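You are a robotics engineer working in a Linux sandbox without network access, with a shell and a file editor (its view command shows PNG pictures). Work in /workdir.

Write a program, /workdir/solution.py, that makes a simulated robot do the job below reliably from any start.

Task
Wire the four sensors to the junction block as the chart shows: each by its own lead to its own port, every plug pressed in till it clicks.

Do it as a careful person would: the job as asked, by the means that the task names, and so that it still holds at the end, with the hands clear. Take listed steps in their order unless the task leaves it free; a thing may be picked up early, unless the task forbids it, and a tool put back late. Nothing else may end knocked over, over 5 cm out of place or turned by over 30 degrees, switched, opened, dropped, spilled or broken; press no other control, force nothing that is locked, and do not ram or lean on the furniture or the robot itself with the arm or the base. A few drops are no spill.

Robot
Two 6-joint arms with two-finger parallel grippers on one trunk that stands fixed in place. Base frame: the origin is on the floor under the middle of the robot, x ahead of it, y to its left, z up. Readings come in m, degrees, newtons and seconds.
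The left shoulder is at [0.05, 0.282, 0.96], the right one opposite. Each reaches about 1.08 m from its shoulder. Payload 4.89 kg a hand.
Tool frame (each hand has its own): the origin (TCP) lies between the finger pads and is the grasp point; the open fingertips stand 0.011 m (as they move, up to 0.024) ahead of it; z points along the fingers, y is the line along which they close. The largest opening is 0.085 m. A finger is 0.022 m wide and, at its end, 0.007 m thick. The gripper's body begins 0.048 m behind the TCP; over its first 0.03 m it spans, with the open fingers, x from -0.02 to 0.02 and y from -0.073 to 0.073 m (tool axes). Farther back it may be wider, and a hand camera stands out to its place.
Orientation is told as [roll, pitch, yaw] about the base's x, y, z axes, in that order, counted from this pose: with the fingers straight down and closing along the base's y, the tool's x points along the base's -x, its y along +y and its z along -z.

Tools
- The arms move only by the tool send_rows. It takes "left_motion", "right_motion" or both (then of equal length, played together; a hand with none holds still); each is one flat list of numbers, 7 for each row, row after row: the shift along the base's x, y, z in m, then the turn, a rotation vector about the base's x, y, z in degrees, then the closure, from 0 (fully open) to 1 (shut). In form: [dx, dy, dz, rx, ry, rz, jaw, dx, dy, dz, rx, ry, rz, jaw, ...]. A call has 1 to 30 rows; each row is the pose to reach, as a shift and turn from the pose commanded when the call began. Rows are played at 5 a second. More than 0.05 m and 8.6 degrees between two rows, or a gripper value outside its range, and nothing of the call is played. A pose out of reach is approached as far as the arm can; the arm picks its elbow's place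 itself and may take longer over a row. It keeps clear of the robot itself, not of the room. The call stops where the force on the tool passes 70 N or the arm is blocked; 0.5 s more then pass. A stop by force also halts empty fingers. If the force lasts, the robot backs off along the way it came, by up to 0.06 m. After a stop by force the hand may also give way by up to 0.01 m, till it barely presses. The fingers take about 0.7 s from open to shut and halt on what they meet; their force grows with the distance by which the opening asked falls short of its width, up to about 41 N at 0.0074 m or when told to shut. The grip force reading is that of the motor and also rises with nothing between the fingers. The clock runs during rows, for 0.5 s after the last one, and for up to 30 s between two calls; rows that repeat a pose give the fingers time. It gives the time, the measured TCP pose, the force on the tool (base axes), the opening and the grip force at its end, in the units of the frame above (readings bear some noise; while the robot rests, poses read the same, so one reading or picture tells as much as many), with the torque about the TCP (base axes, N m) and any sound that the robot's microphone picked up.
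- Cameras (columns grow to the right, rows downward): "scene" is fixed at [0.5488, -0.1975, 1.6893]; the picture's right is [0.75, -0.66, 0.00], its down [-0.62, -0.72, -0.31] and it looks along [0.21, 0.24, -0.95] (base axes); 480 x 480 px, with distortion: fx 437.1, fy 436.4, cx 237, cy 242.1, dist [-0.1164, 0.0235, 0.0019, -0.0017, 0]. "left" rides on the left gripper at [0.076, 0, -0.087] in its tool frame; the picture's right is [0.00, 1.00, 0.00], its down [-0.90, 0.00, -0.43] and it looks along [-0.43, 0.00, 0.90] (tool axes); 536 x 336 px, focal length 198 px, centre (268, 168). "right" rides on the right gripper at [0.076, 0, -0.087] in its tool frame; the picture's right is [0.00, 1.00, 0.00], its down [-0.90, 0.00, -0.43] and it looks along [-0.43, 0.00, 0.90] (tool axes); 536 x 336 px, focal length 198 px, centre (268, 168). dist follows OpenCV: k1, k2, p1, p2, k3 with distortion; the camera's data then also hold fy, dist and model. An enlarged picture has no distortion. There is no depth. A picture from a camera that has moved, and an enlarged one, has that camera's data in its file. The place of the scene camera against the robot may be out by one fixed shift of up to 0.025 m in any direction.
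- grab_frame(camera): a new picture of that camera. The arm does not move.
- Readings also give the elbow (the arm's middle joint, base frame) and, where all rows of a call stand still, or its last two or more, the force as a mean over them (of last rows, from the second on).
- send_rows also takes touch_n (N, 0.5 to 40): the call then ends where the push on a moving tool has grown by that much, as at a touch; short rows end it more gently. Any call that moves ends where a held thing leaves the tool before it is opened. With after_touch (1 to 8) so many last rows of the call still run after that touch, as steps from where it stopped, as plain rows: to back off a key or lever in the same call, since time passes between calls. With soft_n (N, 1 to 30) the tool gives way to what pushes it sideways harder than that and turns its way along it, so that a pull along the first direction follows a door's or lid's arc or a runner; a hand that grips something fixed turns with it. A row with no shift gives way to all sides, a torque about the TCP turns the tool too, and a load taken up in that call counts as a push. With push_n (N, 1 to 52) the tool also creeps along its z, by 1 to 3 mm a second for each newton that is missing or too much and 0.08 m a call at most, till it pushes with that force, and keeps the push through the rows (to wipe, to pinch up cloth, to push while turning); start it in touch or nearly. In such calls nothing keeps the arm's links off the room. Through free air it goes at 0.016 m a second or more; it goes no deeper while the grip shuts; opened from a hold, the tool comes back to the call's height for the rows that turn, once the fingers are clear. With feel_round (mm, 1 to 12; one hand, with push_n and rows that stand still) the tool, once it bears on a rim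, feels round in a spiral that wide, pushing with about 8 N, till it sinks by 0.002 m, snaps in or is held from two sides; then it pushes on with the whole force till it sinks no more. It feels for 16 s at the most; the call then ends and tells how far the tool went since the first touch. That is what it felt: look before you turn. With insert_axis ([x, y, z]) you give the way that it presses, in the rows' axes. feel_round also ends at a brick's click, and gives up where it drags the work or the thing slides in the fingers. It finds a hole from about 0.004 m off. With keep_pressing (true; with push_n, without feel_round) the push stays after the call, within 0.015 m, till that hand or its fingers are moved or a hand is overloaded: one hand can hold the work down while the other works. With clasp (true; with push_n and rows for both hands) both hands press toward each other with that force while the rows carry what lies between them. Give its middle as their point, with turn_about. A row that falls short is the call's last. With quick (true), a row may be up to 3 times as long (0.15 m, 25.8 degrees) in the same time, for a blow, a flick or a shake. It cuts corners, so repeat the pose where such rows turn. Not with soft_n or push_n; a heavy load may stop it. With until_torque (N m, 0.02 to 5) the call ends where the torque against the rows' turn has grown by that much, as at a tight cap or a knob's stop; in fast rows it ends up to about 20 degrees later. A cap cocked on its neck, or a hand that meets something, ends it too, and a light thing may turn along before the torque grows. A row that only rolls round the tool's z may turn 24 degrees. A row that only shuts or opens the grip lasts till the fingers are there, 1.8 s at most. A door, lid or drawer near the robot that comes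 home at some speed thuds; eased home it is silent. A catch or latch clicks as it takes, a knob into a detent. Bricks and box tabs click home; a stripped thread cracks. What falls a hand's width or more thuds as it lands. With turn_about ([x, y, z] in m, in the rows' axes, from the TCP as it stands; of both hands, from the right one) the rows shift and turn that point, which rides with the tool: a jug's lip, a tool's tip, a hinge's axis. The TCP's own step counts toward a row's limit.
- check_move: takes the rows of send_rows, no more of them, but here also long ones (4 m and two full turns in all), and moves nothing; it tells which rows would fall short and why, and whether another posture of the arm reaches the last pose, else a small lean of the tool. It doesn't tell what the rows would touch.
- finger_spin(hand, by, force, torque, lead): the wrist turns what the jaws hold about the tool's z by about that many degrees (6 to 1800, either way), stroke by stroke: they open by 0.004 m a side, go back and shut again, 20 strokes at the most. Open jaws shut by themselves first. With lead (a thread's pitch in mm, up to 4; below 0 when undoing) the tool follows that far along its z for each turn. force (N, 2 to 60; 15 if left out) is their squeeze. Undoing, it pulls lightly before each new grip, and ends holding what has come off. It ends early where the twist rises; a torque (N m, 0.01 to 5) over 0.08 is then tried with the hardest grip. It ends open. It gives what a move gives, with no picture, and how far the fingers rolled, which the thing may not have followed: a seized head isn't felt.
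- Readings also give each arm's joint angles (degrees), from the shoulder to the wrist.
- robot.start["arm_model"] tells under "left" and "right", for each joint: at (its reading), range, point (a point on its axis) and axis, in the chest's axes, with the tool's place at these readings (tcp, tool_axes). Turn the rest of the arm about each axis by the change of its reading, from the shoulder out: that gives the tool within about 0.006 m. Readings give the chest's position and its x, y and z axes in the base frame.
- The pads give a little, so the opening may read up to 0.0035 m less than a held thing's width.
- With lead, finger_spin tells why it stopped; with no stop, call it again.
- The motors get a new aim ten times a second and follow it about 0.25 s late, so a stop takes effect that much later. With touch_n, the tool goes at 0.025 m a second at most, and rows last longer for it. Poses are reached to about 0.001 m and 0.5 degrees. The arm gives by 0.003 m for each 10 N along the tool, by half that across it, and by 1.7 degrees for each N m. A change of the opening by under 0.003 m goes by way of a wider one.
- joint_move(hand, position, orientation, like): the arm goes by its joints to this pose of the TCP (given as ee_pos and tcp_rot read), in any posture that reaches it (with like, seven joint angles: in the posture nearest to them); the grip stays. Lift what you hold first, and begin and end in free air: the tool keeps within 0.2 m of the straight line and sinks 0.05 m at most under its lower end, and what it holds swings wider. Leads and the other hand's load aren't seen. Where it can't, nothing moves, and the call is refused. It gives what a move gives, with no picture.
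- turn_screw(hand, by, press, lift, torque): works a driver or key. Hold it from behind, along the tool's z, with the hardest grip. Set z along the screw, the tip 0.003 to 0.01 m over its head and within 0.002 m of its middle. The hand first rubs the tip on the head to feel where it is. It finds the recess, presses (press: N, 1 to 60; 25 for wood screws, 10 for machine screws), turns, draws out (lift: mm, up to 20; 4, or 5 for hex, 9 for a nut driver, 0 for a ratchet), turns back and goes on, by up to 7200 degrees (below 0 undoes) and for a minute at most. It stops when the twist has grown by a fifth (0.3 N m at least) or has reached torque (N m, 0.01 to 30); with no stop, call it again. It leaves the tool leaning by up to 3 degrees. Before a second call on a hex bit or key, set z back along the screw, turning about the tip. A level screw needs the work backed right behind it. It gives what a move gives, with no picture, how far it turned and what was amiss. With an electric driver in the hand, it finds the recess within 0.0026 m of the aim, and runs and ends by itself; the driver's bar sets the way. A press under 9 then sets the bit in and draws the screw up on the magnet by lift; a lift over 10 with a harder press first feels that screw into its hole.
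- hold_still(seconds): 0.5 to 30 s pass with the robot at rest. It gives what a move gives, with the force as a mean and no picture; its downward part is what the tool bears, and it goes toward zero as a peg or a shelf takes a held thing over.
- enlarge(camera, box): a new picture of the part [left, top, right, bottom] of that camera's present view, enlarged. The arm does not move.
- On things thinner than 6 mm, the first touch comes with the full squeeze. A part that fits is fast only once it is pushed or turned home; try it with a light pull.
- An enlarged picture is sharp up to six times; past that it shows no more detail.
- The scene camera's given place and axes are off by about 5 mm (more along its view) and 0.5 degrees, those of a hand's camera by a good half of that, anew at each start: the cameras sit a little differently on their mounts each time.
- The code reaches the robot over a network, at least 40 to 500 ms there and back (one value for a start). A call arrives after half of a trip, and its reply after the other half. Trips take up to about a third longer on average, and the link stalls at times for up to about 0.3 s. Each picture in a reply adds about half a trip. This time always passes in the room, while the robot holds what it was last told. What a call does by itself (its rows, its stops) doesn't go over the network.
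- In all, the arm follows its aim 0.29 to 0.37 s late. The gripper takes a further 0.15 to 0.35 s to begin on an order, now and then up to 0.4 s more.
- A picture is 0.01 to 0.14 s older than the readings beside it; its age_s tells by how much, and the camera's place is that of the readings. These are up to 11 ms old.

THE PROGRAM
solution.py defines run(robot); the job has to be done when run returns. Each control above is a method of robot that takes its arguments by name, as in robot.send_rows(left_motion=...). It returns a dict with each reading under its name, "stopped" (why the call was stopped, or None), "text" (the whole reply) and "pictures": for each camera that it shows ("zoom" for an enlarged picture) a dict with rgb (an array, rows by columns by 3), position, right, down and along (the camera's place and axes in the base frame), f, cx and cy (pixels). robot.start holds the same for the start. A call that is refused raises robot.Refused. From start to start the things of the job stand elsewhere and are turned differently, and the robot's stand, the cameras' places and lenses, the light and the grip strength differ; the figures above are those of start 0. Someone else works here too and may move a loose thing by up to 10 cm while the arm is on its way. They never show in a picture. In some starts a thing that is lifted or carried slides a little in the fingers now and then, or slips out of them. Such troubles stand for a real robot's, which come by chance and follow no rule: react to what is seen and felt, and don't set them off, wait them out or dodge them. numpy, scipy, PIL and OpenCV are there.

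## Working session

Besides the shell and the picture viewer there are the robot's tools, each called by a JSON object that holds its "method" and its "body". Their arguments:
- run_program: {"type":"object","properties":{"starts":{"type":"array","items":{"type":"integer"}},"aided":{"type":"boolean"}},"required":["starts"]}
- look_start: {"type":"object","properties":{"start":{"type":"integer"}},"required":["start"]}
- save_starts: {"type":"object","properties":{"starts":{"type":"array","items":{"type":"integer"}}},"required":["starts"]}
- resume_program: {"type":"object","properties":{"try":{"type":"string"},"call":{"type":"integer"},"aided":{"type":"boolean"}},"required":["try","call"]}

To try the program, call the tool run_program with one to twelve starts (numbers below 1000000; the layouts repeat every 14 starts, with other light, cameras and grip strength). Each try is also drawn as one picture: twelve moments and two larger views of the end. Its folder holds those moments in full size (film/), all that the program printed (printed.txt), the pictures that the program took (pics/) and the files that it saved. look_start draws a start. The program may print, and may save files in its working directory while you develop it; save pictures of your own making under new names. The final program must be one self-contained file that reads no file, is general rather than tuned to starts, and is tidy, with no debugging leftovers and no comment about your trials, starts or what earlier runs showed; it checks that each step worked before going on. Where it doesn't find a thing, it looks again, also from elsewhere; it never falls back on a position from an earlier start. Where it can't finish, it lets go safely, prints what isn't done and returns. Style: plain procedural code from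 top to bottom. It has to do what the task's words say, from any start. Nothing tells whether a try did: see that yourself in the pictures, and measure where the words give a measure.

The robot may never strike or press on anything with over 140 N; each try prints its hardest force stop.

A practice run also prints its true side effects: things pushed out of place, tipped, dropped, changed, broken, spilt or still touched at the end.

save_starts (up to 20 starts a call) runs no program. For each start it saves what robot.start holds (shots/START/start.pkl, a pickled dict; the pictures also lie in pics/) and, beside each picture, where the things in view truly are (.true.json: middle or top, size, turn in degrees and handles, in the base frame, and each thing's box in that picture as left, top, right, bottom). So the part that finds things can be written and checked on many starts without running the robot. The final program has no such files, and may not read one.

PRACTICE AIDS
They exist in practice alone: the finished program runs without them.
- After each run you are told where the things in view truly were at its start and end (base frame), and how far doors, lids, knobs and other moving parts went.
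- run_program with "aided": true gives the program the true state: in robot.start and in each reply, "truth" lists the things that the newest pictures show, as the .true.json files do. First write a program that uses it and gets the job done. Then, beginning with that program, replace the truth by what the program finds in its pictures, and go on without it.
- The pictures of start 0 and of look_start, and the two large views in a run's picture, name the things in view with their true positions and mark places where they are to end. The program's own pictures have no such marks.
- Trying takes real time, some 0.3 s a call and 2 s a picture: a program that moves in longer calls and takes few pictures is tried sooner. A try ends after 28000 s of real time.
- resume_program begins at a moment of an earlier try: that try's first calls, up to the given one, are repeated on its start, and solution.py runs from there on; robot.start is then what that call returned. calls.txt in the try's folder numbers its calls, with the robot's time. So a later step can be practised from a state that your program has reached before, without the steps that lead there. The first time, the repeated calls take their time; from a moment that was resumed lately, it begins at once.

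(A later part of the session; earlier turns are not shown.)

```bash
cd /workdir && cat src/25_plug.py src/30_move.py src/40_survey.py
```

```text
# ---------------------------------------------------------------- plugs
# A plug is {"neck", "axis"}: where its coloured body meets the metal collar, and the way its tip points.

def plug_kernel(direction):
    """Filter for a top view in cells of 2 mm that answers to a plug pointing that way."""
    cells = np.stack(np.mgrid[-30:32, -30:32], -1) - 0.5
    s, t = cells @ heading(direction)[:2], np.abs(cells @ heading(direction + 90)[:2])
    beside = (np.abs(s) < 12) & (t > 10) & (t < 14) | (s < -15) & (s > -24) & (t > 6) & (t < 10)
    kernel = contrast((0.75, (np.abs(s) < 10.5) & (t < 6.5)), (0.25, (s < -12) & (s > -26) & (t < 2)),
                      (-0.6, (s > 14) & (s < 28) & (t < 5)), (-0.7, beside))
    return kernel.reshape(31, 2, 31, 2).sum((1, 3))


def spot_plugs(top, points):
    """Plugs in a top view of one colour, a cell to the millimetre, best match first."""
    top, points = cv2.blur(top, (3, 3))[::2, ::2], points[::2, ::2]
    r = 2 * np.hypot(*np.mgrid[-10:11, -10:11])
    blobs = correlate(top, contrast((1, r < 6.5), (-1, (r > 15) & (r < 20))))
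    padded, directions, plugs = np.pad(top, 21), range(0, 360, 6), []
    kernels = np.array([plug_kernel(direction) for direction in directions])
    while blobs.max() > 0.45 and len(plugs) < 12:
        i, j = np.unravel_index(np.argmax(blobs), blobs.shape)
        blobs[max(i - 9, 0):i + 10, max(j - 9, 0):j + 10] = 0
        windows = np.lib.stride_tricks.sliding_window_view(padded[i:i + 43, j:j + 43], (31, 31))
        scores = np.tensordot(kernels, windows, ((1, 2), (2, 3)))
        k = int(np.argmax(scores.max((1, 2))))
        score, place = peak(scores[k])
        axis = heading(directions[k])
        plugs.append({"neck": points[i, j] + [*(place - 6) * 0.002, 0] + axis * BODY / 2, "axis": axis, "score": score})
    plugs = sorted((plug for plug in plugs if plug["score"] > 0.55), key=lambda plug: -plug["score"])
    return [plug for k, plug in enumerate(plugs)
            if all(np.linalg.norm(plug["neck"] - better["neck"]) > 0.045 for better in plugs[:k])]


def outline(neck, axis, eye, sides):
    """Points on the outline of a plug's coloured body as seen from the eye, and outward directions there."""
    toward = eye - neck - axis * ((eye - neck) @ axis)
    u = unit(toward)
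    w = np.cross(axis, u)
    grazing = np.degrees(np.arccos(min(RADIUS / np.linalg.norm(toward), 1)))
    rear = neck - BODY * axis
    near_rim = (eye - rear) @ axis > 0
    marks = [(0, turn, 1) for turn in np.linspace(-66, 66, 12)]
    marks += [(-BODY, side * (turn if near_rim else 180 - turn), -1) for side in (-1, 1) for turn in (44, 48, 52, 56)]
    if sides:
        marks += [(-s, side * grazing, 0) for side in (-1, 1) for s in np.linspace(0.003, BODY - 0.003, 6)]
    s, turn, way = np.array(marks).T
    radial = np.outer(np.cos(np.radians(turn)), u) + np.outer(np.sin(np.radians(turn)), w)
    points = neck + np.outer(s, axis) + RADIUS * radial
    return points, np.where(way[:, None] == 0, radial, np.outer(way, axis))


def find_edges(pic, layers, points, outward, reach):
    """Where the coloured body ends near these points: pixels, unit directions of search and strengths."""
    pixels = project(pic, points)
    metre = pic["f"] / np.linalg.norm(points.mean(0) - pic["eye"])
    normals = project(pic, points + 0.001 * outward) - pixels
    normals /= np.linalg.norm(normals, axis=1, keepdims=True)
    tangents = normals[:, ::-1] * [1, -1]
    steps = np.arange(-int(2 * reach * metre) - 12, int(2 * reach * metre) + 13) / 2
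    lines = pixels[:, None] + steps[:, None] * normals[:, None]
    profile = np.mean([sample(layers, lines + k * 0.0003 * metre * tangents[:, None], outside=np.nan)
                       for k in (-1, 0, 1)], 0)
    slope = np.linalg.norm(ndimage.gaussian_filter1d(profile[..., :3], 2.5, axis=1, order=1), axis=-1)
    shade = ndimage.uniform_filter1d(np.nan_to_num(profile[..., 3]), 5, axis=1)
    gate = np.clip(np.roll(shade, 7, 1) - 0.8 * np.roll(shade, -7, 1), 0, 1)
    worth = np.nan_to_num(slope * gate * (1 - 0.4 * (steps / steps[-1]) ** 2))
    rows = np.arange(len(points))
    best = np.argmax(worth[:, 7:-7], 1) + 7
    best += np.argmax([np.nan_to_num(slope[rows, best + k]) for k in range(-2, 3)], 0) - 2
    a, b, c = (np.nan_to_num(slope[rows, best + k]) for k in (-1, 0, 1))
    offsets = steps[best] + np.clip(0.25 * (a - c) / np.minimum(a - 2 * b + c, -1e-6), -0.25, 0.25)
    return pixels + offsets[:, None] * normals, normals, np.clip(worth[rows, best] / 0.01 - 0.2, 0, 1)


def fit_plug(pics, colour, plug, beliefs, reaches, sides=True):
    """Fit a plug to its outline in some pictures. "fit" is the share of the outline that matches.

    beliefs(neck, axis) gives further misses, in standard deviations, from what else is known.
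    """
    layers = [np.dstack([pic["rgb"], tint(pic["rgb"], colour)]) for pic in pics]

    def misses(x, edges):
        rows = []
        for pic, (pixels, normals, strengths) in zip(pics, edges):
            points, _ = outline(x[:3], unit(x[3:]), pic["eye"], sides)
            rows.append(strengths * np.sum((project(pic, points) - pixels) * normals, 1) / 0.5)
        return np.concatenate(rows + [[(np.linalg.norm(x[3:]) - 1) / 0.01], beliefs(x[:3], unit(x[3:]))])

    x = np.array([*plug["neck"], *plug["axis"]])
    for reach in reaches:
        edges = [find_edges(pic, layer, *outline(x[:3], unit(x[3:]), pic["eye"], sides), reach)
                 for pic, layer in zip(pics, layers)]
        fit = least_squares(misses, x, args=(edges,), loss="soft_l1", max_nfev=20, x_scale=[0.001] * 3 + [0.05] * 3)
        x = fit.x
    strengths = np.concatenate([edge[2] for edge in edges])
    matching = (strengths > 0.3) & (np.abs(fit.fun[:len(strengths)]) < 4 * strengths)
    return {"neck": x[:3], "axis": unit(x[3:]), "fit": float(matching.mean())}
# ---------------------------------------------------------------- moving and looking

def attitude(yaw, pitch, roll=0.0):
    """Tool axes (as columns) for angles as the robot reads them."""
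    return Rot.from_euler("xyz", [roll, pitch, yaw], degrees=True).as_matrix() @ DOWN_AXES


def angles(axes):
    return Rot.from_matrix(axes @ DOWN_AXES).as_euler("xyz", degrees=True)[::-1]


def tool_pose(job, hand):
    reading = job["reading"]
    return np.array(reading[hand + "_ee_pos"]), attitude(*reading[hand + "_tcp_rot"][::-1])


def raised(pose, height):
    return pose[0] + height * UP, pose[1]


def row_count(start, goal):
    change = angles(goal[1]) - angles(start[1])
    return max(np.linalg.norm(goal[0] - start[0]) / 0.04, (np.linalg.norm(change) + 0.5 * abs(change[2])) / 7.5)


def line(start, goal, rows):
    """Poses from one to another; yaw and pitch change evenly."""
    a, b = angles(start[1]), angles(goal[1])
    return [(start[0] + (goal[0] - start[0]) * k / rows, attitude(*(a + (b - a) * k / rows)))
            for k in range(1, rows + 1)]


def as_rows(start, poses, opening):
    jaw = float(np.clip(1 - opening / 0.085, 0, 1))
    return [float(x) for p, axes in poses for x in
            [*(p - start[0]), *Rot.from_matrix(axes @ start[1].T).as_rotvec(degrees=True), jaw]]


def send(job, rows, **options):
    reply = job["robot"].send_rows(**{hand + "_motion": rows[hand] for hand in rows}, **options)
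    job["reading"] = reply
    return reply


def travel(job, *stages, pace=1.0, **options):
    """Take one hand or both through stages, each {hand: pose}. Tells whether nothing stopped them."""
    starts = {hand: tool_pose(job, hand) for stage in stages for hand in stage}
    paths = {hand: [start] for hand, start in starts.items()}
    for stage in stages + ({},):
        rows = int(max([row_count(paths[hand][-1], goal) for hand, goal in stage.items()], default=0) / pace) + 1
        for hand, path in paths.items():
            path += line(path[-1], stage.get(hand, path[-1]), rows)
    for first in range(1, max(map(len, paths.values())), 24):
        reply = send(job, {hand: as_rows(path[first - 1], path[first:first + 24], job["opening"][hand])
                           for hand, path in paths.items()}, **options)
        if reply["stopped"] or "out of reach" in reply["text"]:
            log("  travel:", (reply["stopped"] or "")[:90], brief(reply))
            return False
    return True


def shift(job, hand, by, rows=1, rest=0, **options):
    """Shift a hand from where it was last told to be."""
    poses = [(np.asarray(by, float) * min(k, rows) / rows, DOWN_AXES) for k in range(1, rows + rest + 1)]
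    return send(job, {hand: as_rows((np.zeros(3), DOWN_AXES), poses, job["opening"][hand])}, **options)


def set_jaws(job, hand, opening):
    job["opening"][hand] = opening
    return shift(job, hand, [0, 0, 0], rest=1)


def photo(job, hand, box=None):
    """A hand camera's picture or an enlarged part of it, with grey made neutral and its true pose."""
    reply = job["robot"].enlarge(camera=hand, box=list(box)) if box else job["robot"].grab_frame(camera=hand)
    note_truth(job, reply)
    pic = reply["pictures"]["zoom" if box else hand]
    eye, axes = camera_pose(pic, job["mount"][hand])
    rgb = pic["rgb"].astype(np.float32) / 255 * job["gain"][hand]
    return dict(pic, rgb=rgb, eye=eye, axes=axes)


def viewpoint(target, yaw, pitch, distance):
    """Tool pose that shows a point in the middle of VIEW_BOX from this distance."""
    axes = attitude(yaw, pitch)
    return target - axes @ (CAMERA_PLACE + distance * VIEW_RAY), axes
# ---------------------------------------------------------------- first look at the bench

def home(job, hand, out=0.22):
    return np.array([0.66, job["centre"] + SIDE[hand] * out, 1.12]), attitude(0, -15)


def balance(job, hand):
    """Set a camera's colour gains so that the bench top is a neutral grey."""
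    job["gain"][hand] = np.ones(3, np.float32)
    pic = photo(job, hand, WIDE_BOX)
    pixels = pic["rgb"][130:250].reshape(-1, 3)
    bright = pixels[pixels.min(1) > np.percentile(pixels.min(1), 50)]
    job["gain"][hand] = (0.52 / np.median(bright, 0)).astype(np.float32)
    return dict(pic, rgb=pic["rgb"] * job["gain"][hand])


def measure_fixture(job, hand, fixture):
    """Look at a fixture from several sides: gives its exact place and calibrates the hand's camera."""
    pics = []
    for yaw, pitch, distance in ((0, -20, 0.2), (40, -22, 0.22), (0, -45, 0.2), (-40, -22, 0.22)):
        travel(job, {hand: viewpoint(fixture["middle"], yaw, pitch, distance)})
        pics.append(photo(job, hand, VIEW_BOX))
    mount = np.zeros(6)
    for reach in (0.016, 0.004, 0.002):
        views = []
        for pic in pics:
            eye, axes = camera_pose(pic, mount)
            views.append((pic, see_sockets(FIXTURE[hand], fixture, dict(pic, eye=eye, axes=axes), reach)))
        if sum(len(found) for _, found in views) < 10:
            return None
        fixture, mount, pixel_error = adjust(fixture, views, mount)
    log(FIXTURE[hand], pixel_error, fixture, mount)
    if pixel_error > 0.6:
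        return None
    job["mount"][hand] = mount
    return fixture


def survey(job):
    """Find the sensors with the left camera and the block with the right one."""
    for hand in HANDS:
        for out in (0.22, 0.06, 0.38, -0.08):
            travel(job, {hand: home(job, hand, out), OTHER[hand]: home(job, OTHER[hand], 0.46)})
            score, fixture = spot_fixture(FIXTURE[hand], balance(job, hand))
            job["fixture"][hand] = measure_fixture(job, hand, fixture) if score > 0.6 else None
            if job["fixture"][hand]:
                break
        else:
            return False
        travel(job, {hand: home(job, hand, 0.46)})
    middle = np.mean([fixture["middle"] for fixture in job["fixture"].values()], 0)
    job["centre"], job["back"], job["bench"] = middle[1], middle[0], middle[2] - SOCKET_RISE
    return True


def new_job(robot):
    return {"robot": robot, "reading": robot.start, "opening": dict.fromkeys(HANDS, 0.085), "centre": 0.0,
            "mount": {hand: np.zeros(6) for hand in HANDS}, "gain": {}, "fixture": {}, "hold": {}, "seated": set()}
```

```bash
cd /workdir && cat src/50_leads.py src/60_grasp.py
```

```text
# ---------------------------------------------------------------- leads on the bench

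def socket_of(job, colour, hand):
    return sockets(job["fixture"][hand])[job["chart"][colour][hand]]


def fixture_frame(fixture):
    return np.array([heading(fixture["yaw"]), heading(fixture["yaw"] + 90), UP])


def fixture_distance(job, points):
    """Distance of points from the fixtures and the plugs in them; below zero inside."""
    distances = []
    for hand, fixture in job["fixture"].items():
        local = (points - [*fixture["middle"][:2], job["bench"]]) @ fixture_frame(fixture).T
        boxes = [([near, -half, -1], [far, half, top]) for near, far, half, top in SHAPES[FIXTURE[hand]]]
        for colour in job["chart"]:
            if (colour, hand) in job["seated"]:
                y = (1.5 - job["chart"][colour][hand]) * PITCH
                boxes.append(([-RADIUS, y - RADIUS, -1], [RADIUS, y + RADIUS, SOCKET_RISE + 0.045]))
        for low, high in boxes:
            beyond = np.maximum(low - local, local - high)
            distances.append(np.linalg.norm(np.maximum(beyond, 0), axis=-1) + np.minimum(beyond.max(-1), 0))
    return np.min(distances, 0)


def top_view(job, pic, colour, points):
    """How much each of these points looks like that lead. The yellow sensors are left out."""
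    shade = tint(pic["rgb"], colour)
    if colour == "yellow":
        fixture = job["fixture"]["left"]
        box = np.array([[x, y, z] for x in (-0.02, 0.02) for y in (-0.098, 0.098) for z in (-0.04, 0.002)])
        corners = project(pic, fixture["middle"] + box @ fixture_frame(fixture))
        cv2.fillConvexPoly(shade, cv2.convexHull(np.clip(corners, -9999, 9999).astype(np.int32)), 0)
    return sample(shade, project(pic, points))


def make_view(job, points, tops):
    """Top views by colour, with the plugs in them that are neither in a hand nor in a socket."""
    plugs = {}
    for colour, top in tops.items():
        taken = [socket_of(job, colour, hand) for hand in HANDS if (colour, hand) in job["seated"]]
        taken += [tool_pose(job, hand)[0] for hand, hold in job["hold"].items() if hold["colour"] == colour]
        plugs[colour] = [plug for plug in (spot_plugs(top, points) if len(taken) < 2 else [])
                         if all(np.linalg.norm((plug["neck"] - place)[:2]) > 0.06 for place in taken)][:2 - len(taken)]
    return {"points": points, "tops": tops, "plugs": plugs}


def look_over(job, out=0.22):
    """Look over the bench with the cameras of the free hands."""
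    hands = [hand for hand in HANDS if hand not in job["hold"]]
    job["opening"].update(dict.fromkeys(hands, 0.06))
    travel(job, {hand: home(job, hand, out) for hand in hands})
    points = level_grid([job["back"] - 0.38, job["centre"] - 0.66], [job["back"] + 0.1, job["centre"] + 0.66],
                        job["bench"] + 0.005, 0.001)
    tops = {colour: np.zeros(points.shape[:2], np.float32) for colour in HUES}
    bare = np.zeros(points.shape[:2], bool)
    for hand in hands:
        pic = photo(job, hand, WIDE_BOX)
        share = (SIDE[hand] * (points[..., 1] - job["centre"]) > -0.004) | (len(hands) == 1)
        for colour in HUES:
            tops[colour] = np.maximum(tops[colour], top_view(job, pic, colour, points) * share)
        hsv = cv2.cvtColor(cv2.blur(sample(pic["rgb"], project(pic, points)), (5, 5)), cv2.COLOR_RGB2HSV)
        bare |= share & (hsv[..., 1] < 0.15) & (hsv[..., 2] > 0.2)
    bare = cv2.morphologyEx(bare.astype(np.uint8), cv2.MORPH_CLOSE, np.ones((35, 35), np.uint8)) > 0
    job["view"] = dict(make_view(job, points, tops), bare=bare)
    return job["view"]


def breaks(view, colour):
    """Places where a lead is hidden on its way from one plug to the other."""
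    labels = ndimage.label(view["tops"][colour] > 0.25, np.ones((3, 3)))[0]
    shown = (labels > 0) & (np.bincount(labels.ravel())[labels] > 30)
    points, pieces = view["points"][shown], labels[shown]
    if len(view["plugs"][colour]) < 2 or not len(points):
        return []
    first, last = (pieces[cKDTree(points).query(plug["neck"] - plug["axis"] * BODY / 2)[1]]
                   for plug in view["plugs"][colour])
    joined, places = pieces == first, []
    while not joined[pieces == last].any():
        distances, nearest = cKDTree(points[joined]).query(points[~joined])
        k = np.argmin(distances)
        places.append((points[~joined][k] + points[joined][nearest[k]]) / 2)
        joined |= pieces == pieces[~joined][k]
    return places


def burden(view, colour):
    """How much of other leads would be lifted with this one: the lengths that have to slide off it."""
    total = 0.0
    for place in breaks(view, colour):
        about = np.linalg.norm(view["points"] - place, axis=-1) < 0.004
        shades = {other: view["tops"][other][about].mean() for other in HUES if other != colour}
        other = max(shades, key=shades.get)
        if shades[other] > 0.15:
            total += min([np.linalg.norm(plug["neck"] - place) for plug in view["plugs"][other]], default=0)
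    return total


def clutter(job, view, colour):
    """Points of the other leads' cables, and of their plugs, that lie on the bench."""
    others = [other for other in HUES if other != colour and (other, "right") not in job["seated"]]
    cables = np.any([view["tops"][other] > 0.5 for other in others] + [view["tops"][colour] > 1], 0)
    plugs = [np.zeros((0, 3))]
    for plug in (plug for other in others for plug in view["plugs"][other]):
        for s in np.arange(-BODY, NOSE, 0.002):
            across = np.cross(UP, plug["axis"]) * (RADIUS if s < COLLAR else RADIUS / 2)
            plugs.append(plug["neck"] + s * plug["axis"] + np.outer([-1, 0, 1], across))
    return view["points"][cables], np.concatenate(plugs)
# ---------------------------------------------------------------- taking a plug
# A hold is a plug in the tool's frame, with its "colour" and whether it is "firm" enough to plug in.

def gripper_points(opening):
    """Points on the outside of a gripper, in its tool frame."""
    half = opening / 2
    profile = [(0.011, half + 0.0075, 0.0235), (0.011, half + 0.0135, 0.018), (0.011, half + 0.0135, 0.002),
               (0.011, half + 0.0135, -0.014), (0.018, half + 0.031, -0.022), (0.018, 0.06, -0.05),
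               (0.018, 0.067, -0.075), (0.011, half, 0.0235)]
    points = [(i * x, j * y, z) for x, y, z in profile for i in (-1, 0, 1) for j in (-1, 1)]
    points += [(x, y, z) for x, z in ((0.081, -0.082), (0.098, -0.108), (-0.057, -0.08)) for y in (-0.025, 0, 0.025)]
    return np.array(points)


def grasp_pose(plug, tilt, depth):
    """Tool pose that leans over a plug's cable, with the fingers' heels this far under its axis."""
    axis = plug["axis"]
    up = unit(UP - axis * axis[2])
    sin, cos = np.sin(np.radians(tilt)), np.cos(np.radians(tilt))
    x, z = cos * axis + sin * up, sin * axis - cos * up
    axes = np.array([x, np.cross(z, x), z]).T
    return plug["neck"] - (0.016 if tilt else 0.021) * axis - depth * up - axes @ FINGER_HEEL, axes


def lane(plug, points, start, end):
    """How near to a plug's axis some points come alongside this stretch of it."""
    along = unit(plug["axis"] * [1, 1, 0])
    s, t = ((points - plug["neck"]) @ np.array([along, np.cross(UP, along)]).T).T
    return float(np.min(np.abs(t[(s > start) & (s < end)]), initial=0.05))


def plan_grasp(job, hand, plug, cables, plugs):
    """The best way to take a plug: leaning and deep, or else upright and over the cables, only to move it."""
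    upright = grasp_pose(plug, 0, 0.0024)
    ways = [(True, grasp_pose(plug, tilt, 0.007)) for tilt in (30, 42)]
    ways += [(False, upright), (False, (upright[0], upright[1] * [-1, -1, 1]))]
    options = []
    for rank, (firm, pose) in enumerate(ways):
        yaw, pitch, _ = angles(pose[1])
        room = lane(plug, plugs, -0.025, 0.003) - 0.003
        if firm:
            room = min(room, lane(plug, cables, -0.021, -0.007))
        if not YAW_RANGE[hand][0] < yaw < YAW_RANGE[hand][1] or abs(pitch) > 55:
            room = -1.0
        for opening in (0.03, 0.026, 0.023, 0.02):
            spare = min(room - opening / 2 - 0.0075,
                        fixture_distance(job, pose[0] + gripper_points(opening) @ pose[1].T).min() - 0.001)
            worth = min(spare, opening / 2 - RADIUS, 0.005) + 0.01 * (firm and spare > 0) - 0.0005 * rank
            options.append({"pose": pose, "opening": opening, "firm": firm, "spare": spare, "worth": worth})
    return max(options, key=lambda option: option["worth"])


def on_bench(job, firmness):
    def beliefs(neck, axis):
        return [firmness * (neck[2] - job["bench"] - RADIUS) / 0.003, firmness * axis[2] / 0.08]
    return beliefs


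def lies_flat(job, plug):
    return abs(plug["neck"][2] - job["bench"] - RADIUS) < 0.002 and abs(plug["axis"][2]) < 0.07


def look_closely(job, hand, colour, guess):
    """Look down on the place where a plug should lie. Gives the plug, the picture and what lies about."""
    job["opening"][hand] = 0.06
    travel(job, {hand: viewpoint(guess["neck"], 0, -16, 0.24)})
    pic = photo(job, hand, VIEW_BOX)
    points = level_grid(guess["neck"] - 0.16, guess["neck"] + 0.16, job["bench"] + 0.005, 0.001)
    view = make_view(job, points, {other: top_view(job, pic, other, points) for other in HUES})
    for plug in view["plugs"][colour]:
        plug = fit_plug([pic], colour, plug, on_bench(job, 1), (0.005, 0.002, 0.0015))
        log("  near", plug["neck"], plug["axis"], plug["fit"], true_miss(job, colour, plug))
        if plug["fit"] > 0.6 and abs(plug["neck"][2] - job["bench"]) < 0.09:
            return plug, pic, clutter(job, view, colour)
    return None


def holding(job, hand):
    """Whether the fingers stand as they do on one plug. Forgets the hold if they do not."""
    if not 0.0125 < job["reading"][hand + "_finger_gap"] < 0.0165:
        log("  gap", hand, job["reading"][hand + "_finger_gap"])
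        job["hold"].pop(hand, None)
    return hand in job["hold"]


def grip(job, hand, colour, plug, firm):
    """Shut the fingers on a plug that lies between them, and note how it sits."""
    set_jaws(job, hand, 0.0)
    place, axes = tool_pose(job, hand)
    job["hold"][hand] = {"colour": colour, "firm": firm, "neck": (plug["neck"] - place) @ axes * [1, 0, 1],
                         "axis": unit(plug["axis"] @ axes * [1, 0, 1])}
    log("  told", job["hold"][hand]["neck"] * 1000, state(job, hand))
    return holding(job, hand)


def rise(job, hand, opening=0.024):
    """Open the fingers a little and take them up and away."""
    set_jaws(job, hand, opening)
    job["hold"].pop(hand, None)
    shift(job, hand, 0.09 * UP, rows=5)


def grasp(job, hand, colour, guess):
    """Take the plug that lies about there. Tells "held", "cramped" or "missed"."""
    seen = look_closely(job, hand, colour, guess)
    if seen is None:
        return "missed"
    plug, first, about = seen
    plan = plan_grasp(job, hand, plug, *about)
    log("  plan", plan["firm"], plan["opening"], plan["spare"], angles(plan["pose"][1]))
    job["opening"][hand] = plan["opening"]
    if plan["spare"] < -0.001 or not travel(job, {hand: raised(plan["pose"], 0.1)}, {hand: raised(plan["pose"], 0.04)}):
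        return "cramped"
    second = photo(job, hand, HOVER_BOX)
    plug = fit_plug([first, second], colour, plug, on_bench(job, 0.3), (0.005, 0.002, 0.001))
    log("  both", plug["neck"], plug["axis"], plug["fit"], true_miss(job, colour, plug))
    flat = lies_flat(job, plug)
    if flat:
        plug["axis"] = unit(plug["axis"] * [1, 1, 0])
    plan = plan_grasp(job, hand, plug, *about)
    if plug["fit"] < 0.7 or plan["spare"] < -0.003:
        rise(job, hand, job["opening"][hand])
        return "missed"
    job["opening"][hand] = plan["opening"]
    travel(job, {hand: raised(plan["pose"], 0.04)}, {hand: raised(plan["pose"], 0.022)})
    touched = not travel(job, {hand: raised(plan["pose"], -0.003 * (flat and plan["firm"]))}, pace=0.05, touch_n=3)
    place, axes = tool_pose(job, hand)
    short = place[2] - plan["pose"][0][2]
    log("  down", place - plan["pose"][0], plan["firm"], state(job, hand))
    if touched:
        if flat and plan["firm"] and short < 0.0015:
            plug["neck"][2] = (place + axes @ FINGER_HEEL)[2] + RADIUS
        shift(job, hand, 0.001 * UP)
    if short < (0.0055 if plan["firm"] else 0.002) and grip(job, hand, colour, plug, plan["firm"] and short < 0.003):
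        shift(job, hand, 0.02 * UP - 0.003 * plug["axis"], rows=2, rest=1)
        if holding(job, hand):
            return "held"
    rise(job, hand, plan["opening"])
    return "missed"


# ---------------------------------------------------------------- moving a lead on the bench

def level_pose(job, hand, neck, bearing):
    """Tool pose that has the held plug level, with its neck at this place and its tip to that bearing."""
    hold = job["hold"][hand]
    x, _, z = hold["axis"]
    axes = attitude(bearing - 180 * np.sign(bearing) * (x > 0), np.degrees(np.arctan(z / x)))
    return neck - axes @ hold["neck"], axes


def held_neck(job, hand):
    place, axes = tool_pose(job, hand)
    return place + axes @ job["hold"][hand]["neck"]


def far_end(job, hand):
    """Where the other end of the lead in this hand is, and whether it is held there."""
    colour, other, here = job["hold"][hand]["colour"], OTHER[hand], held_neck(job, hand)
    if other in job["hold"]:
        return held_neck(job, other), True
    if (colour, other) in job["seated"]:
        return socket_of(job, colour, other), True
    ends = [plug["neck"] for plug in job["view"]["plugs"][colour]] + [here - [0, SIDE[hand] * 0.3, 0]]
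    return max(ends, key=lambda end: np.linalg.norm(end - here)), False


def free_spot(job, hand):
    """The nearest place on the bench, on this hand's side of its lead, with room to take the plug anew."""
    view, here = job["view"], held_neck(job, hand)
    taken = ~view["bare"]
    for other in HUES:
        if other != job["hold"][hand]["colour"]:
            taken |= view["tops"][other] > 0.4
    room = ndimage.distance_transform_edt(~taken)[::5, ::5] * 0.001
    points = view["points"][::5, ::5]
    room = np.minimum(room, fixture_distance(job, points) - 0.035)
    end, fixed = far_end(job, hand)
    span = np.linalg.norm(points - end, axis=-1)
    low, high = (0.33, 0.42) if fixed else (0.44, 0.62)
    wrong = np.maximum(low - span, 0) + np.maximum(span - high, 0)
    wrong += np.maximum(0.75 * span - SIDE[hand] * (points[..., 1] - end[1]), 0)
    wrong += np.maximum(points[..., 0] - job["back"] + 0.04, 0) + np.maximum(job["back"] - 0.22 - points[..., 0], 0)
    cost = np.linalg.norm(points - here, axis=-1) + 12 * np.maximum(0.04 - room, 0) + 30 * wrong
    best = np.unravel_index(np.argmin(cost), cost.shape)
    log("  spot", points[best], room[best], span[best], wrong[best])
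    return points[best], np.degrees(np.arctan2(*(points[best] - end)[1::-1]))


def set_down(job, hand):
    """Lay the held plug on a free part of the bench."""
    spot, bearing = free_spot(job, hand)
    pose = level_pose(job, hand, [*(spot + 0.012 * heading(bearing))[:2], job["bench"] + RADIUS], bearing)
    place, axes = tool_pose(job, hand)
    height = max(place[2] - pose[0][2], 0.04)
    travel(job, {hand: raised(pose, height)}, {hand: raised(pose, 0.025)}, pace=0.6)
    if not travel(job, {hand: pose}, pace=0.06, touch_n=3):
        shift(job, hand, 0.001 * UP)
    log("  set down", state(job, hand))
    rise(job, hand, 0.028)


def draw_out(job, hand, out):
    """Take the held plug low over the bench to this hand's side, so that the far end is drawn into the open."""
    neck = np.array([job["back"] - 0.17, job["centre"] + SIDE[hand] * out, job["bench"] + 0.045])
    pose = level_pose(job, hand, neck, SIDE[hand] * 105)
    height = max(tool_pose(job, hand)[0][2] - pose[0][2], 0)
    travel(job, {hand: raised(pose, height)}, {hand: pose}, pace=0.4)
    log("  drawn", state(job, hand))
```

```bash
cd /workdir && cat src/70_insert.py src/90_run.py
```

```text
# ---------------------------------------------------------------- plugging in

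def upright_pose(job, hand, hold, neck):
    """Tool pose that has a held plug pointing straight down with its neck at this place."""
    axes = attitude(job["fixture"][hand]["yaw"], np.degrees(np.arctan2(hold["axis"][2], hold["axis"][0])) - 90)
    return neck - axes @ hold["neck"], axes


def see_hold(job, hand):
    """Look whether the plug has slid in the fingers, and note how it now sits."""
    hold, (place, axes) = job["hold"][hand], tool_pose(job, hand)
    pic = photo(job, hand, HOLD_BOX)
    across = np.array([hold["axis"][2], 0, -hold["axis"][0]])

    def fit(play):
        def beliefs(neck, axis):
            slide, axis = (neck - place) @ axes - hold["neck"], axis @ axes
            return [slide @ hold["axis"] / 0.01, slide[1] / 0.0002, axis[1] / 0.02,
                    slide @ across / (0.01 * play), axis @ across / (0.3 * play)]

        start = {"neck": place + axes @ hold["neck"], "axis": axes @ hold["axis"]}
        plug = fit_plug([pic], hold["colour"], start, beliefs, (0.007, 0.003, 0.0015, 0.001), sides=False)
        return dict(hold, neck=(plug["neck"] - place) @ axes * [1, 0, 1], axis=unit(plug["axis"] @ axes * [1, 0, 1]),
                    fit=plug["fit"])

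    straight, turned = fit(0.001), fit(1.0)
    for h in (straight, turned):
        log("  see", round((h["neck"] - hold["neck"]) @ hold["axis"] * 1000, 1), round((h["neck"] - hold["neck"]) @ across * 1000, 1), round(np.degrees(h["axis"] @ across), 1), h["fit"])
    log("  hold", hand, true_hold(job, hand))
    job["hold"][hand] = straight if straight["fit"] > 0.7 * turned["fit"] else turned


def usable(hold):
    """Whether a plug held like this can be pressed home without the hand touching anything."""
    tilt = np.degrees(np.arctan2(hold["axis"][2], hold["axis"][0]))
    return hold["firm"] and 20 < tilt < 55 and (FINGER_TOE - hold["neck"]) @ hold["axis"] < COLLAR - 0.0015


def carry(job, colour):
    """Lift the lead by its held plugs and bring them, pointing down, before their sockets."""
    necks = {hand: socket_of(job, colour, hand) + [-0.09, 0, 0.08] for hand in HANDS}
    if len(job["hold"]) == 2:
        necks["right"][1] = necks["left"][1] - np.clip(necks["left"][1] - necks["right"][1], 0.28, 0.35)
    goals = {hand: upright_pose(job, hand, hold, necks[hand]) for hand, hold in job["hold"].items()}
    lifted = {}
    for hand, goal in goals.items():
        place, axes = tool_pose(job, hand)
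        place += 0.025 * unit(far_end(job, hand)[0] - place)
        lifted[hand] = np.array([*place[:2], job["bench"] + 0.15]), line((place, axes), goal, 6)[0][1]
    return travel(job, lifted, goals, pace=0.8)


def press_home(job, hand, socket):
    """Lower the held plug into the socket under it and press it in. Tells whether it clicked home."""
    def height():
        return (held_neck(job, hand) - socket)[2]

    heard = shift(job, hand, (0.011 - height()) * UP, rows=10, touch_n=7)["text"]
    log("  touch", held_neck(job, hand) - socket, state(job, hand))
    if height() > NOSE - 0.0035:
        heard += shift(job, hand, [0, 0, 0], rest=3, push_n=12, feel_round=6, insert_axis=[0, 0, -1])["text"]
        log("  feel", held_neck(job, hand) - socket, state(job, hand))
    if height() < NOSE - 0.0035:
        heard += shift(job, hand, -0.022 * UP, rows=14, touch_n=16)["text"]
        log("  press", held_neck(job, hand) - socket, state(job, hand))
    return "snap" in heard and "pop" not in heard.split("snap")[-1] and height() < COLLAR + 0.003


def back_off(job, hand):
    """Let go of a plug in its socket and leave the fixture the way the hand came."""
    set_jaws(job, hand, 0.028)
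    job["hold"].pop(hand, None)
    place, axes = tool_pose(job, hand)
    back = place - 0.07 * heading(job["fixture"][hand]["yaw"]) + 0.015 * UP
    travel(job, {hand: (back, axes)}, {hand: (back + [-0.06, SIDE[hand] * 0.03, 0.06], axes)}, pace=0.7)
    travel(job, {hand: home(job, hand, 0.36 if OTHER[hand] in job["hold"] else 0.22)})


def plug_in(job, hand, colour):
    """Plug in the held end of a lead. If that fails, the hold is marked for taking anew."""
    socket, back = socket_of(job, colour, hand), heading(job["fixture"][hand]["yaw"])

    def over(offset, height):
        return {hand: upright_pose(job, hand, job["hold"][hand], socket + offset * back + (NOSE + height) * UP)}

    travel(job, over(-0.05, 0.035), over(0, 0.018), pace=0.7)
    for offset in (0, 0.004, -0.004):
        if not holding(job, hand):
            break
        see_hold(job, hand)
        if not usable(job["hold"][hand]):
            break
        travel(job, over(offset, 0.018), over(offset, 0.009))
        travel(job, over(offset, 0.004), touch_n=7)
        if holding(job, hand) and press_home(job, hand, socket):
            job["seated"].add((colour, hand))
            back_off(job, hand)
            return True
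        shift(job, hand, 0.03 * UP, rows=6, rest=1)
    place, axes = tool_pose(job, hand)
    travel(job, {hand: (place + 0.02 * UP, axes)}, {hand: (place + 0.04 * UP - 0.11 * back, axes)}, pace=0.7)
    if holding(job, hand):
        job["hold"][hand]["firm"] = False
    return False


def take_seated(job, hand, colour):
    """Grip the plug that should stand in a socket. Tells whether it is there."""
    socket, back = socket_of(job, colour, hand), heading(job["fixture"][hand]["yaw"])
    plug = {"neck": socket + COLLAR * UP, "axis": -UP}
    pose = upright_pose(job, hand, NEAT_HOLD, plug["neck"])
    job["opening"][hand] = 0.034
    job["seated"].discard((colour, hand))
    travel(job, {hand: (pose[0] - 0.12 * back + 0.06 * UP, pose[1])}, {hand: (pose[0] - 0.035 * back, pose[1])})
    if travel(job, {hand: pose}, pace=0.1, touch_n=5) and grip(job, hand, colour, plug, True):
        return True
    back_off(job, hand)
    return False


def unplug(job, hand, colour):
    if take_seated(job, hand, colour):
        place, axes = tool_pose(job, hand)
        travel(job, {hand: (place + 0.035 * UP, axes)}, {hand: (place + [-0.11, 0, 0.07], axes)}, pace=0.4)


def stands_home(job, hand, colour, pic):
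    """Whether a picture shows that lead's plug fully down in its socket."""
    neck = socket_of(job, colour, hand) + COLLAR * UP

    def beliefs(place, axis):
        return [*(place - neck) / [0.00005, 0.0005, 0.01], *axis[:2] / 0.002]

    plug = fit_plug([pic], colour, {"neck": neck, "axis": -UP}, beliefs, (0.005, 0.002, 0.001))
    log("  stands", colour, hand, plug["neck"] - neck, plug["fit"])
    return plug["fit"] > 0.5 and np.linalg.norm(plug["neck"] - neck) < 0.0025


def inspect(job):
    """Look at all plugs that are in; press on those that do not show as home, and note those that are out."""
    for hand in HANDS:
        doubtful = [colour for colour in HUES if (colour, hand) in job["seated"]]
        for yaw, pitch in ((0, -55), (SIDE[hand] * -20, -45)):
            if doubtful:
                travel(job, {OTHER[hand]: home(job, OTHER[hand], 0.4)})
                travel(job, {hand: viewpoint(job["fixture"][hand]["middle"] + 0.02 * UP, yaw, pitch, 0.26)})
                pic = photo(job, hand, ROW_BOX)
                doubtful = [colour for colour in doubtful if not stands_home(job, hand, colour, pic)]
        for colour in doubtful:
            if take_seated(job, hand, colour):
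                shift(job, hand, 0.025 * UP, rows=8, rest=1)
                plug_in(job, hand, colour)
                if hand in job["hold"]:
                    set_down(job, hand)
        travel(job, {hand: home(job, hand, 0.4)})
# ---------------------------------------------------------------- the job

def open_ends(job, colour):
    return [hand for hand in HANDS if (colour, hand) not in job["seated"]]


def share_out(job, colour):
    """Which hand is to take which loose plug of a lead, and how well it can: {hand: (plug, plan)}."""
    hands = [hand for hand in open_ends(job, colour) if hand not in job["hold"]]
    plugs = sorted(job["view"]["plugs"][colour], key=lambda plug: -plug["neck"][1])
    if len(hands) == 2 and len(plugs) == 1:
        hands = ["left" if plugs[0]["neck"][1] > job["centre"] else "right"]
    about = clutter(job, job["view"], colour)
    return {hand: (plug, plan_grasp(job, hand, plug, *about)) for hand, plug in zip(hands, plugs)}


def next_lead(job, colours):
    """The lead that lies on top and is easiest to take."""
    def merit(colour):
        plans = [plan for _, plan in share_out(job, colour).values()]
        whole = burden(job["view"], colour)
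        log(colour, whole, [(round(p["score"], 2), p["neck"][:2]) for p in job["view"]["plugs"][colour]], [(p["firm"], round(p["spare"], 4)) for p in plans])
        return 3 * sum(max(plan["worth"], -0.01) for plan in plans) - whole - 0.1 * (len(plans) < 2)

    return max(colours, key=merit)


def free_end(job, hand, colour, times):
    """Get a plug that this hand cannot find or take out into the open, by the lead's other end."""
    other = OTHER[hand]
    travel(job, {hand: home(job, hand, 0.3)})
    if (colour, other) in job["seated"]:
        unplug(job, other, colour)
    if other in job["hold"]:
        reach = SIDE[other] * (held_neck(job, other)[1] - job["centre"])
        draw_out(job, other, min(max(reach + 0.07, 0.3 + 0.07 * times), 0.58))


def wire(job, colour):
    """Plug in both ends of a lead, a step at a time, looking again after each mishap."""
    failures, fresh = dict.fromkeys(HANDS, 0), True
    for _ in range(30):
        ends = open_ends(job, colour)
        if not ends or max(failures.values()) > 7:
            break
        held = [hand for hand in ends if hand in job["hold"] and holding(job, hand)]
        unfit = [hand for hand in held if not usable(job["hold"][hand])]
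        if held == ends and not unfit:
            carry(job, colour)
            for hand in ends:
                if not (all(holding(job, end) for end in open_ends(job, colour)) and plug_in(job, hand, colour)):
                    break
            if len(job["hold"]) == 1 and len(open_ends(job, colour)) == 2:
                draw_out(job, next(iter(job["hold"])), 0.3)
            fresh = False
            continue
        if unfit and not (len(held) < len(ends) and failures[OTHER[unfit[0]]] % 2):
            set_down(job, unfit[0])
            fresh = False
            continue
        if not fresh:
            look_over(job, out=(0.22, 0.1, 0.34)[sum(failures.values()) % 3])
        choices = share_out(job, colour)
        wanted = [hand for hand in ends if hand not in held]
        hand = min(wanted, key=lambda hand: (failures[hand], hand not in choices or choices[hand][1]["spare"] < 0,
                                             hand in choices and choices[hand][1]["firm"]))
        outcome = grasp(job, hand, colour, choices[hand][0]) if hand in choices else "missed"
        log(" ", hand, outcome)
        fresh = outcome == "held"
        if not fresh:
            failures[hand] += 1
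            if outcome == "cramped" or failures[hand] % 3 == 0:
                free_end(job, hand, colour, failures[hand])
    for hand in list(job["hold"]):
        if holding(job, hand):
            set_down(job, hand)


def run(robot):
    job = new_job(robot)
    if not survey(job):
        print("Not done: the sensors or the junction block were not found.")
        return
    job["chart"] = {"yellow": {"left": 0, "right": 2}, "blue": {"left": 1, "right": 0},
                    "orange": {"left": 2, "right": 3}, "green": {"left": 3, "right": 1}}
    dump(job)
    for _ in range(3):
        colours = [colour for colour in HUES if open_ends(job, colour)]
        if not colours:
            break
        while colours:
            look_over(job)
            colour = next_lead(job, colours)
            colours.remove(colour)
            log("=====", colour)
            wire(job, colour)
        inspect(job)
    travel(job, {hand: home(job, hand, 0.4) for hand in HANDS})
    for colour in HUES:
        for hand in open_ends(job, colour):
            print(f"Not done: the {colour} lead is not plugged into the {FIXTURE[hand]}.")
```

```bash
cd /workdir && ls runs && python3 sm.py 013 2>&1 | cut -c1-1200; cat lg.sh sm.py
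```

```text
002_start0
003_start0
004_start0
005_start0
006_start0
007_start0
008_start0
008_start1
008_start10
008_start11
008_start2
008_start3
008_start4
008_start5
008_start6
008_start7
008_start8
008_start9
009_start0
009_start13
009_start8
010_start2
011_start1
011_start2
011_start6
012_start1
013_start0
013_start5
013_start8
013_start0:
  blue: L-held STOP[ ['right hand out of reach, approached as far as the arm can: row 7 (row 7: the ar] R-missed R-held press press
  green: L-held STOP[ ['right hand out of reach, approached as far as the arm can: row 8 (row 8: the ar] R-missed R-held press press
  yellow: L-held STOP[ ['right hand out of reach, approached as far as the arm can: row 8 (row 8: the ar] R-missed R-held feel press? feel press
  orange: L-held STOP[ ['right hand out of reach, approached as far as the arm can: row 9 (row 9: the ar] R-missed R-cramped drawn R-cramped drawn (move) R-held setdown (move) R-cramped drawn R-cramped drawn R-missed drawn R-cramped drawn R-cramped drawn setdown
  stand yL -0.4/0.91 gL -0.4/1.00 bL -0.4/1.00 yR -0.7/1.00 gR -0.5/1.00 bR -0.7/1.00
  orange: R-missed (move) L-cramped L-held STOP[ ['right hand out of reach, approached as far as the arm can: row 17 (row 17: join] R-missed R-cramped drawn R-cramped drawn R-missed R-cramped drawn R-cramped drawn R-missed setdown
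  stand yL -0.0/0.91 gL -0.1/1.00 bL -0.0/0.97 yR -0.4/1.00 gR -0.2/0.97 bR -0.5/1.00
  orange: (move) L-missed R-missed L-held STOP[ ['right hand out of reach, approached as far as the arm can: row 16 (row 16: join] R-missed R-missed drawn STOP[ ['right hand out of reach, approached as far as the arm can: row 10 (row 10: join] R-cramped drawn R-missed STOP[ ['right hand out of reach, approached as far as the arm can: row 10 (row 10: join] R-cramped drawn STOP[ ['right hand out of reach, approached as far as the arm can: row 9 (row 9: joint ] R-cramped drawn R-missed setdown
  stand yL -0.3/0.91 gL -0.4/1.00 bL -0.4/1.00 yR -0.5/1.00 gR -0.2/0.97 bR -0.4/1.00
  PRINTED Not done: the orange lead is not plugged into the sensors.
Not done: the orange lead is not plugged into the block.
013_start5:
  orange: L-held STOP[ ['right hand out of reach, approached as far as the arm can: row 10 (row 10: the ] R-missed R-held SLID[-0.3, 0.2, 0.8] t6 feel press? SLID[-1.8, 0.1, -3.6] t3 feel press? SLID[-2.4, -0.0, -2.9] t1 feel press? setdown L-held press press
  yellow: L-held STOP[ ['right hand out of reach, approached as far as the arm can: row 10 (row 10: the ] R-missed R-missed R-missed drawn R-missed R-missed R-missed drawn R-missed R-missed setdown
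  green: L-held STOP[ ['right hand out of reach, approached as far as the arm can: row 8 (row 8: the ar] R-missed R-held SLID[0.4, 0.1, 1.8] t5 feel press press
  blue: L-held STOP[ ['right hand out of reach, approached as far as the arm can: row 6 (row 6: the ar] R-missed R-held press SLID[-0.9, -0.6, 0.6] t6 feel press
  stand oL 0.1/1.00 gL 0.4/1.00 bL -0.0/0.97 oR -0.3/1.00 gR -0.5/1.00 bR -0.5/1.00
  yellow: L-missed R-missed L-missed R-missed L-missed R-missed L-missed R-missed L-missed R-missed L-missed R-missed L-missed R-missed L-missed
  stand oL 0.0/1.00 gL 0.3/1.00 bL -0.0/0.97 oR -0.3/1.00 gR -0.5/1.00 bR -0.6/1.00
  yellow: L-missed R-missed L-missed R-missed L-missed R-missed L-missed R-missed L-missed R-missed L-missed R-missed L-missed R-missed L-missed
  stand oL 0.0/0.97 gL 0.4/1.00 bL 0.0/0.97 oR -0.2/1.00 gR -0.5/1.00 bR -0.6/1.00
  PRINTED Not done: the yellow lead is not plugged into the sensors.
Not done: the yellow lead is not plugged into the block.
013_start8:
  blue: L-held STOP[ ['right hand out of reach, approached as far as the arm can: row 7 (row 7: the ar] R-missed R-held feel SLID[-1.5, -0.1, -6.3] t6 feel SLID[-2.5, 0.2, -5.9] t6 feel press? setdown L-held feel press? SLID[-2.5, -0.2, -6.1] t9 feel press? SLID[-2.7, 0.3, -6.7] t10 feel press? setdown L-missed L-held feel SLID[-3.0, -0.2, -7.5] t8 feel press? SLID[-2.7, 0.2, -6.8] t10 press? setdown L-held press feel press
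  green: L-held STOP[ ['right hand out of reach, approached as far as the arm can: row 10 (row 10: the ] R-missed R-held SLID[-0.4, 0.2, 0.8] t6 feel press feel press
  yellow: L-held STOP[ ['right hand out of reach, approached as far as the arm can: row 10 (row 10: the ] R-missed R-held press feel press? SLID[-0.6, 0.2, -4.7] t4 feel SLID[-0.1, 0.1, -5.5] t3 feel press
  orange: R-held (move) L-cramped drawn (move) L-cramped drawn L-cramped drawn L-cramped drawn L-cramped drawn L-missed drawn L-cramped drawn L-cramped drawn setdown
  stand yL 0.0/0.91 gL -0.3/1.00 bL 0.5/1.00 yR -0.7/1.00 gR -0.4/0.94 bR -0.7/0.97
  orange: R-held L-cramped drawn L-cramped drawn L-missed drawn L-cramped drawn L-cramped drawn L-missed drawn L-cramped drawn L-cramped drawn setdown
  stand yL -0.2/0.91 gL -0.6/1.00 bL 0.2/0.91 yR -0.7/1.00 gR -0.5/0.91 bR -0.9/1.00
  orange: R-held L-cramped drawn L-cramped drawn L-missed drawn (move) L-cramped drawn L-cramped drawn L-missed drawn L-cramped drawn L-cramped drawn setdown
  stand yL 0.4/0.91 gL -0.1/0.97 bL 0.6/1.00 yR -0.4/1.00 gR -0.3/0.88 bR -0.5/1.00
  PRINTED Not done: the orange lead is not plugged into the sensors.
Not done: the orange lead is not plugged into the block.
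#!/bin/bash
# lg.sh run [pattern-to-drop]
sed 's/np.float64//g; s/array//g; s/\[.stopped in row[^]]*\]//; s/stopped in row [0-9]* ([a-z]* hand)//; s/the force on the to[a-z ]*/touch/; s/the [a-z]* tool went since the first touch: //; s/  */ /g' runs/$1/log.txt | grep -v -E "${2:-^ (near|over|told|travel: :|aim|both|end|plan)}" | cut -c1-200
import sys,re,glob,numpy as np
# one line per lead: events only
for d in sorted(glob.glob('/workdir/runs/%s_start*'%sys.argv[1]),key=lambda d:int(d.split('start')[1])):
    if len(sys.argv)>2 and d.split('start')[1] not in sys.argv[2:]: continue
    out=d.split('/')[-1]+':'
    for l in open(d+'/log.txt'):
        w=l.split()
        if not w: continue
        if w[0]=='=====': out+='\n  '+w[1]+':'
        elif w[0] in('left','right') and len(w)==2: out+=' %s-%s'%(w[0][0].upper(),w[1])
        elif w[0]=='plan' and w[1]=='False': out+=' (move)'
        elif w[0]=='gap': out+=' GAP'+w[2]
        elif w[0]=='set': out+=' setdown'
        elif w[0]=='drawn': out+=' drawn'
        elif w[0]=='feel': out+=' feel'
        elif w[0]=='press': out+=' press' if 'snap' in l else ' press?'
        elif w[0]=='travel:' and 'changed by as much' not in l and 'the force on the tool changed' not in l: out+=' STOP['+l.strip()[8:90]+']'
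        elif w[0]=='hold':
            m=re.search(r'\[(.*?)\] tilt (\S+) est (\S+)',l)
            if m:
                v=[float(x) for x in m.group(1).split()]
                if max(map(abs,v))>1.9 or int(m.group(2))>3: out+=' SLID%s t%s'%(v,m.group(2))
        elif w[0]=='stands':
            v=[float(x) for x in re.search(r'\[(.*?)\]',l).group(1).split()]
            out+=(' ' if 'stand' in out.split('\n')[-1] else '\n  stand ')+'%s%s %.1f/%.2f'%(w[1][0],w[2][0].upper(),v[2]*1000,float(w[-1]))
        if 'pop' in l or 'thud' in l: out+=' POP/THUD'
    print(out)
    p=open(d+'/printed.txt').read().strip()
    if p: print('  PRINTED',p[-600:])
```

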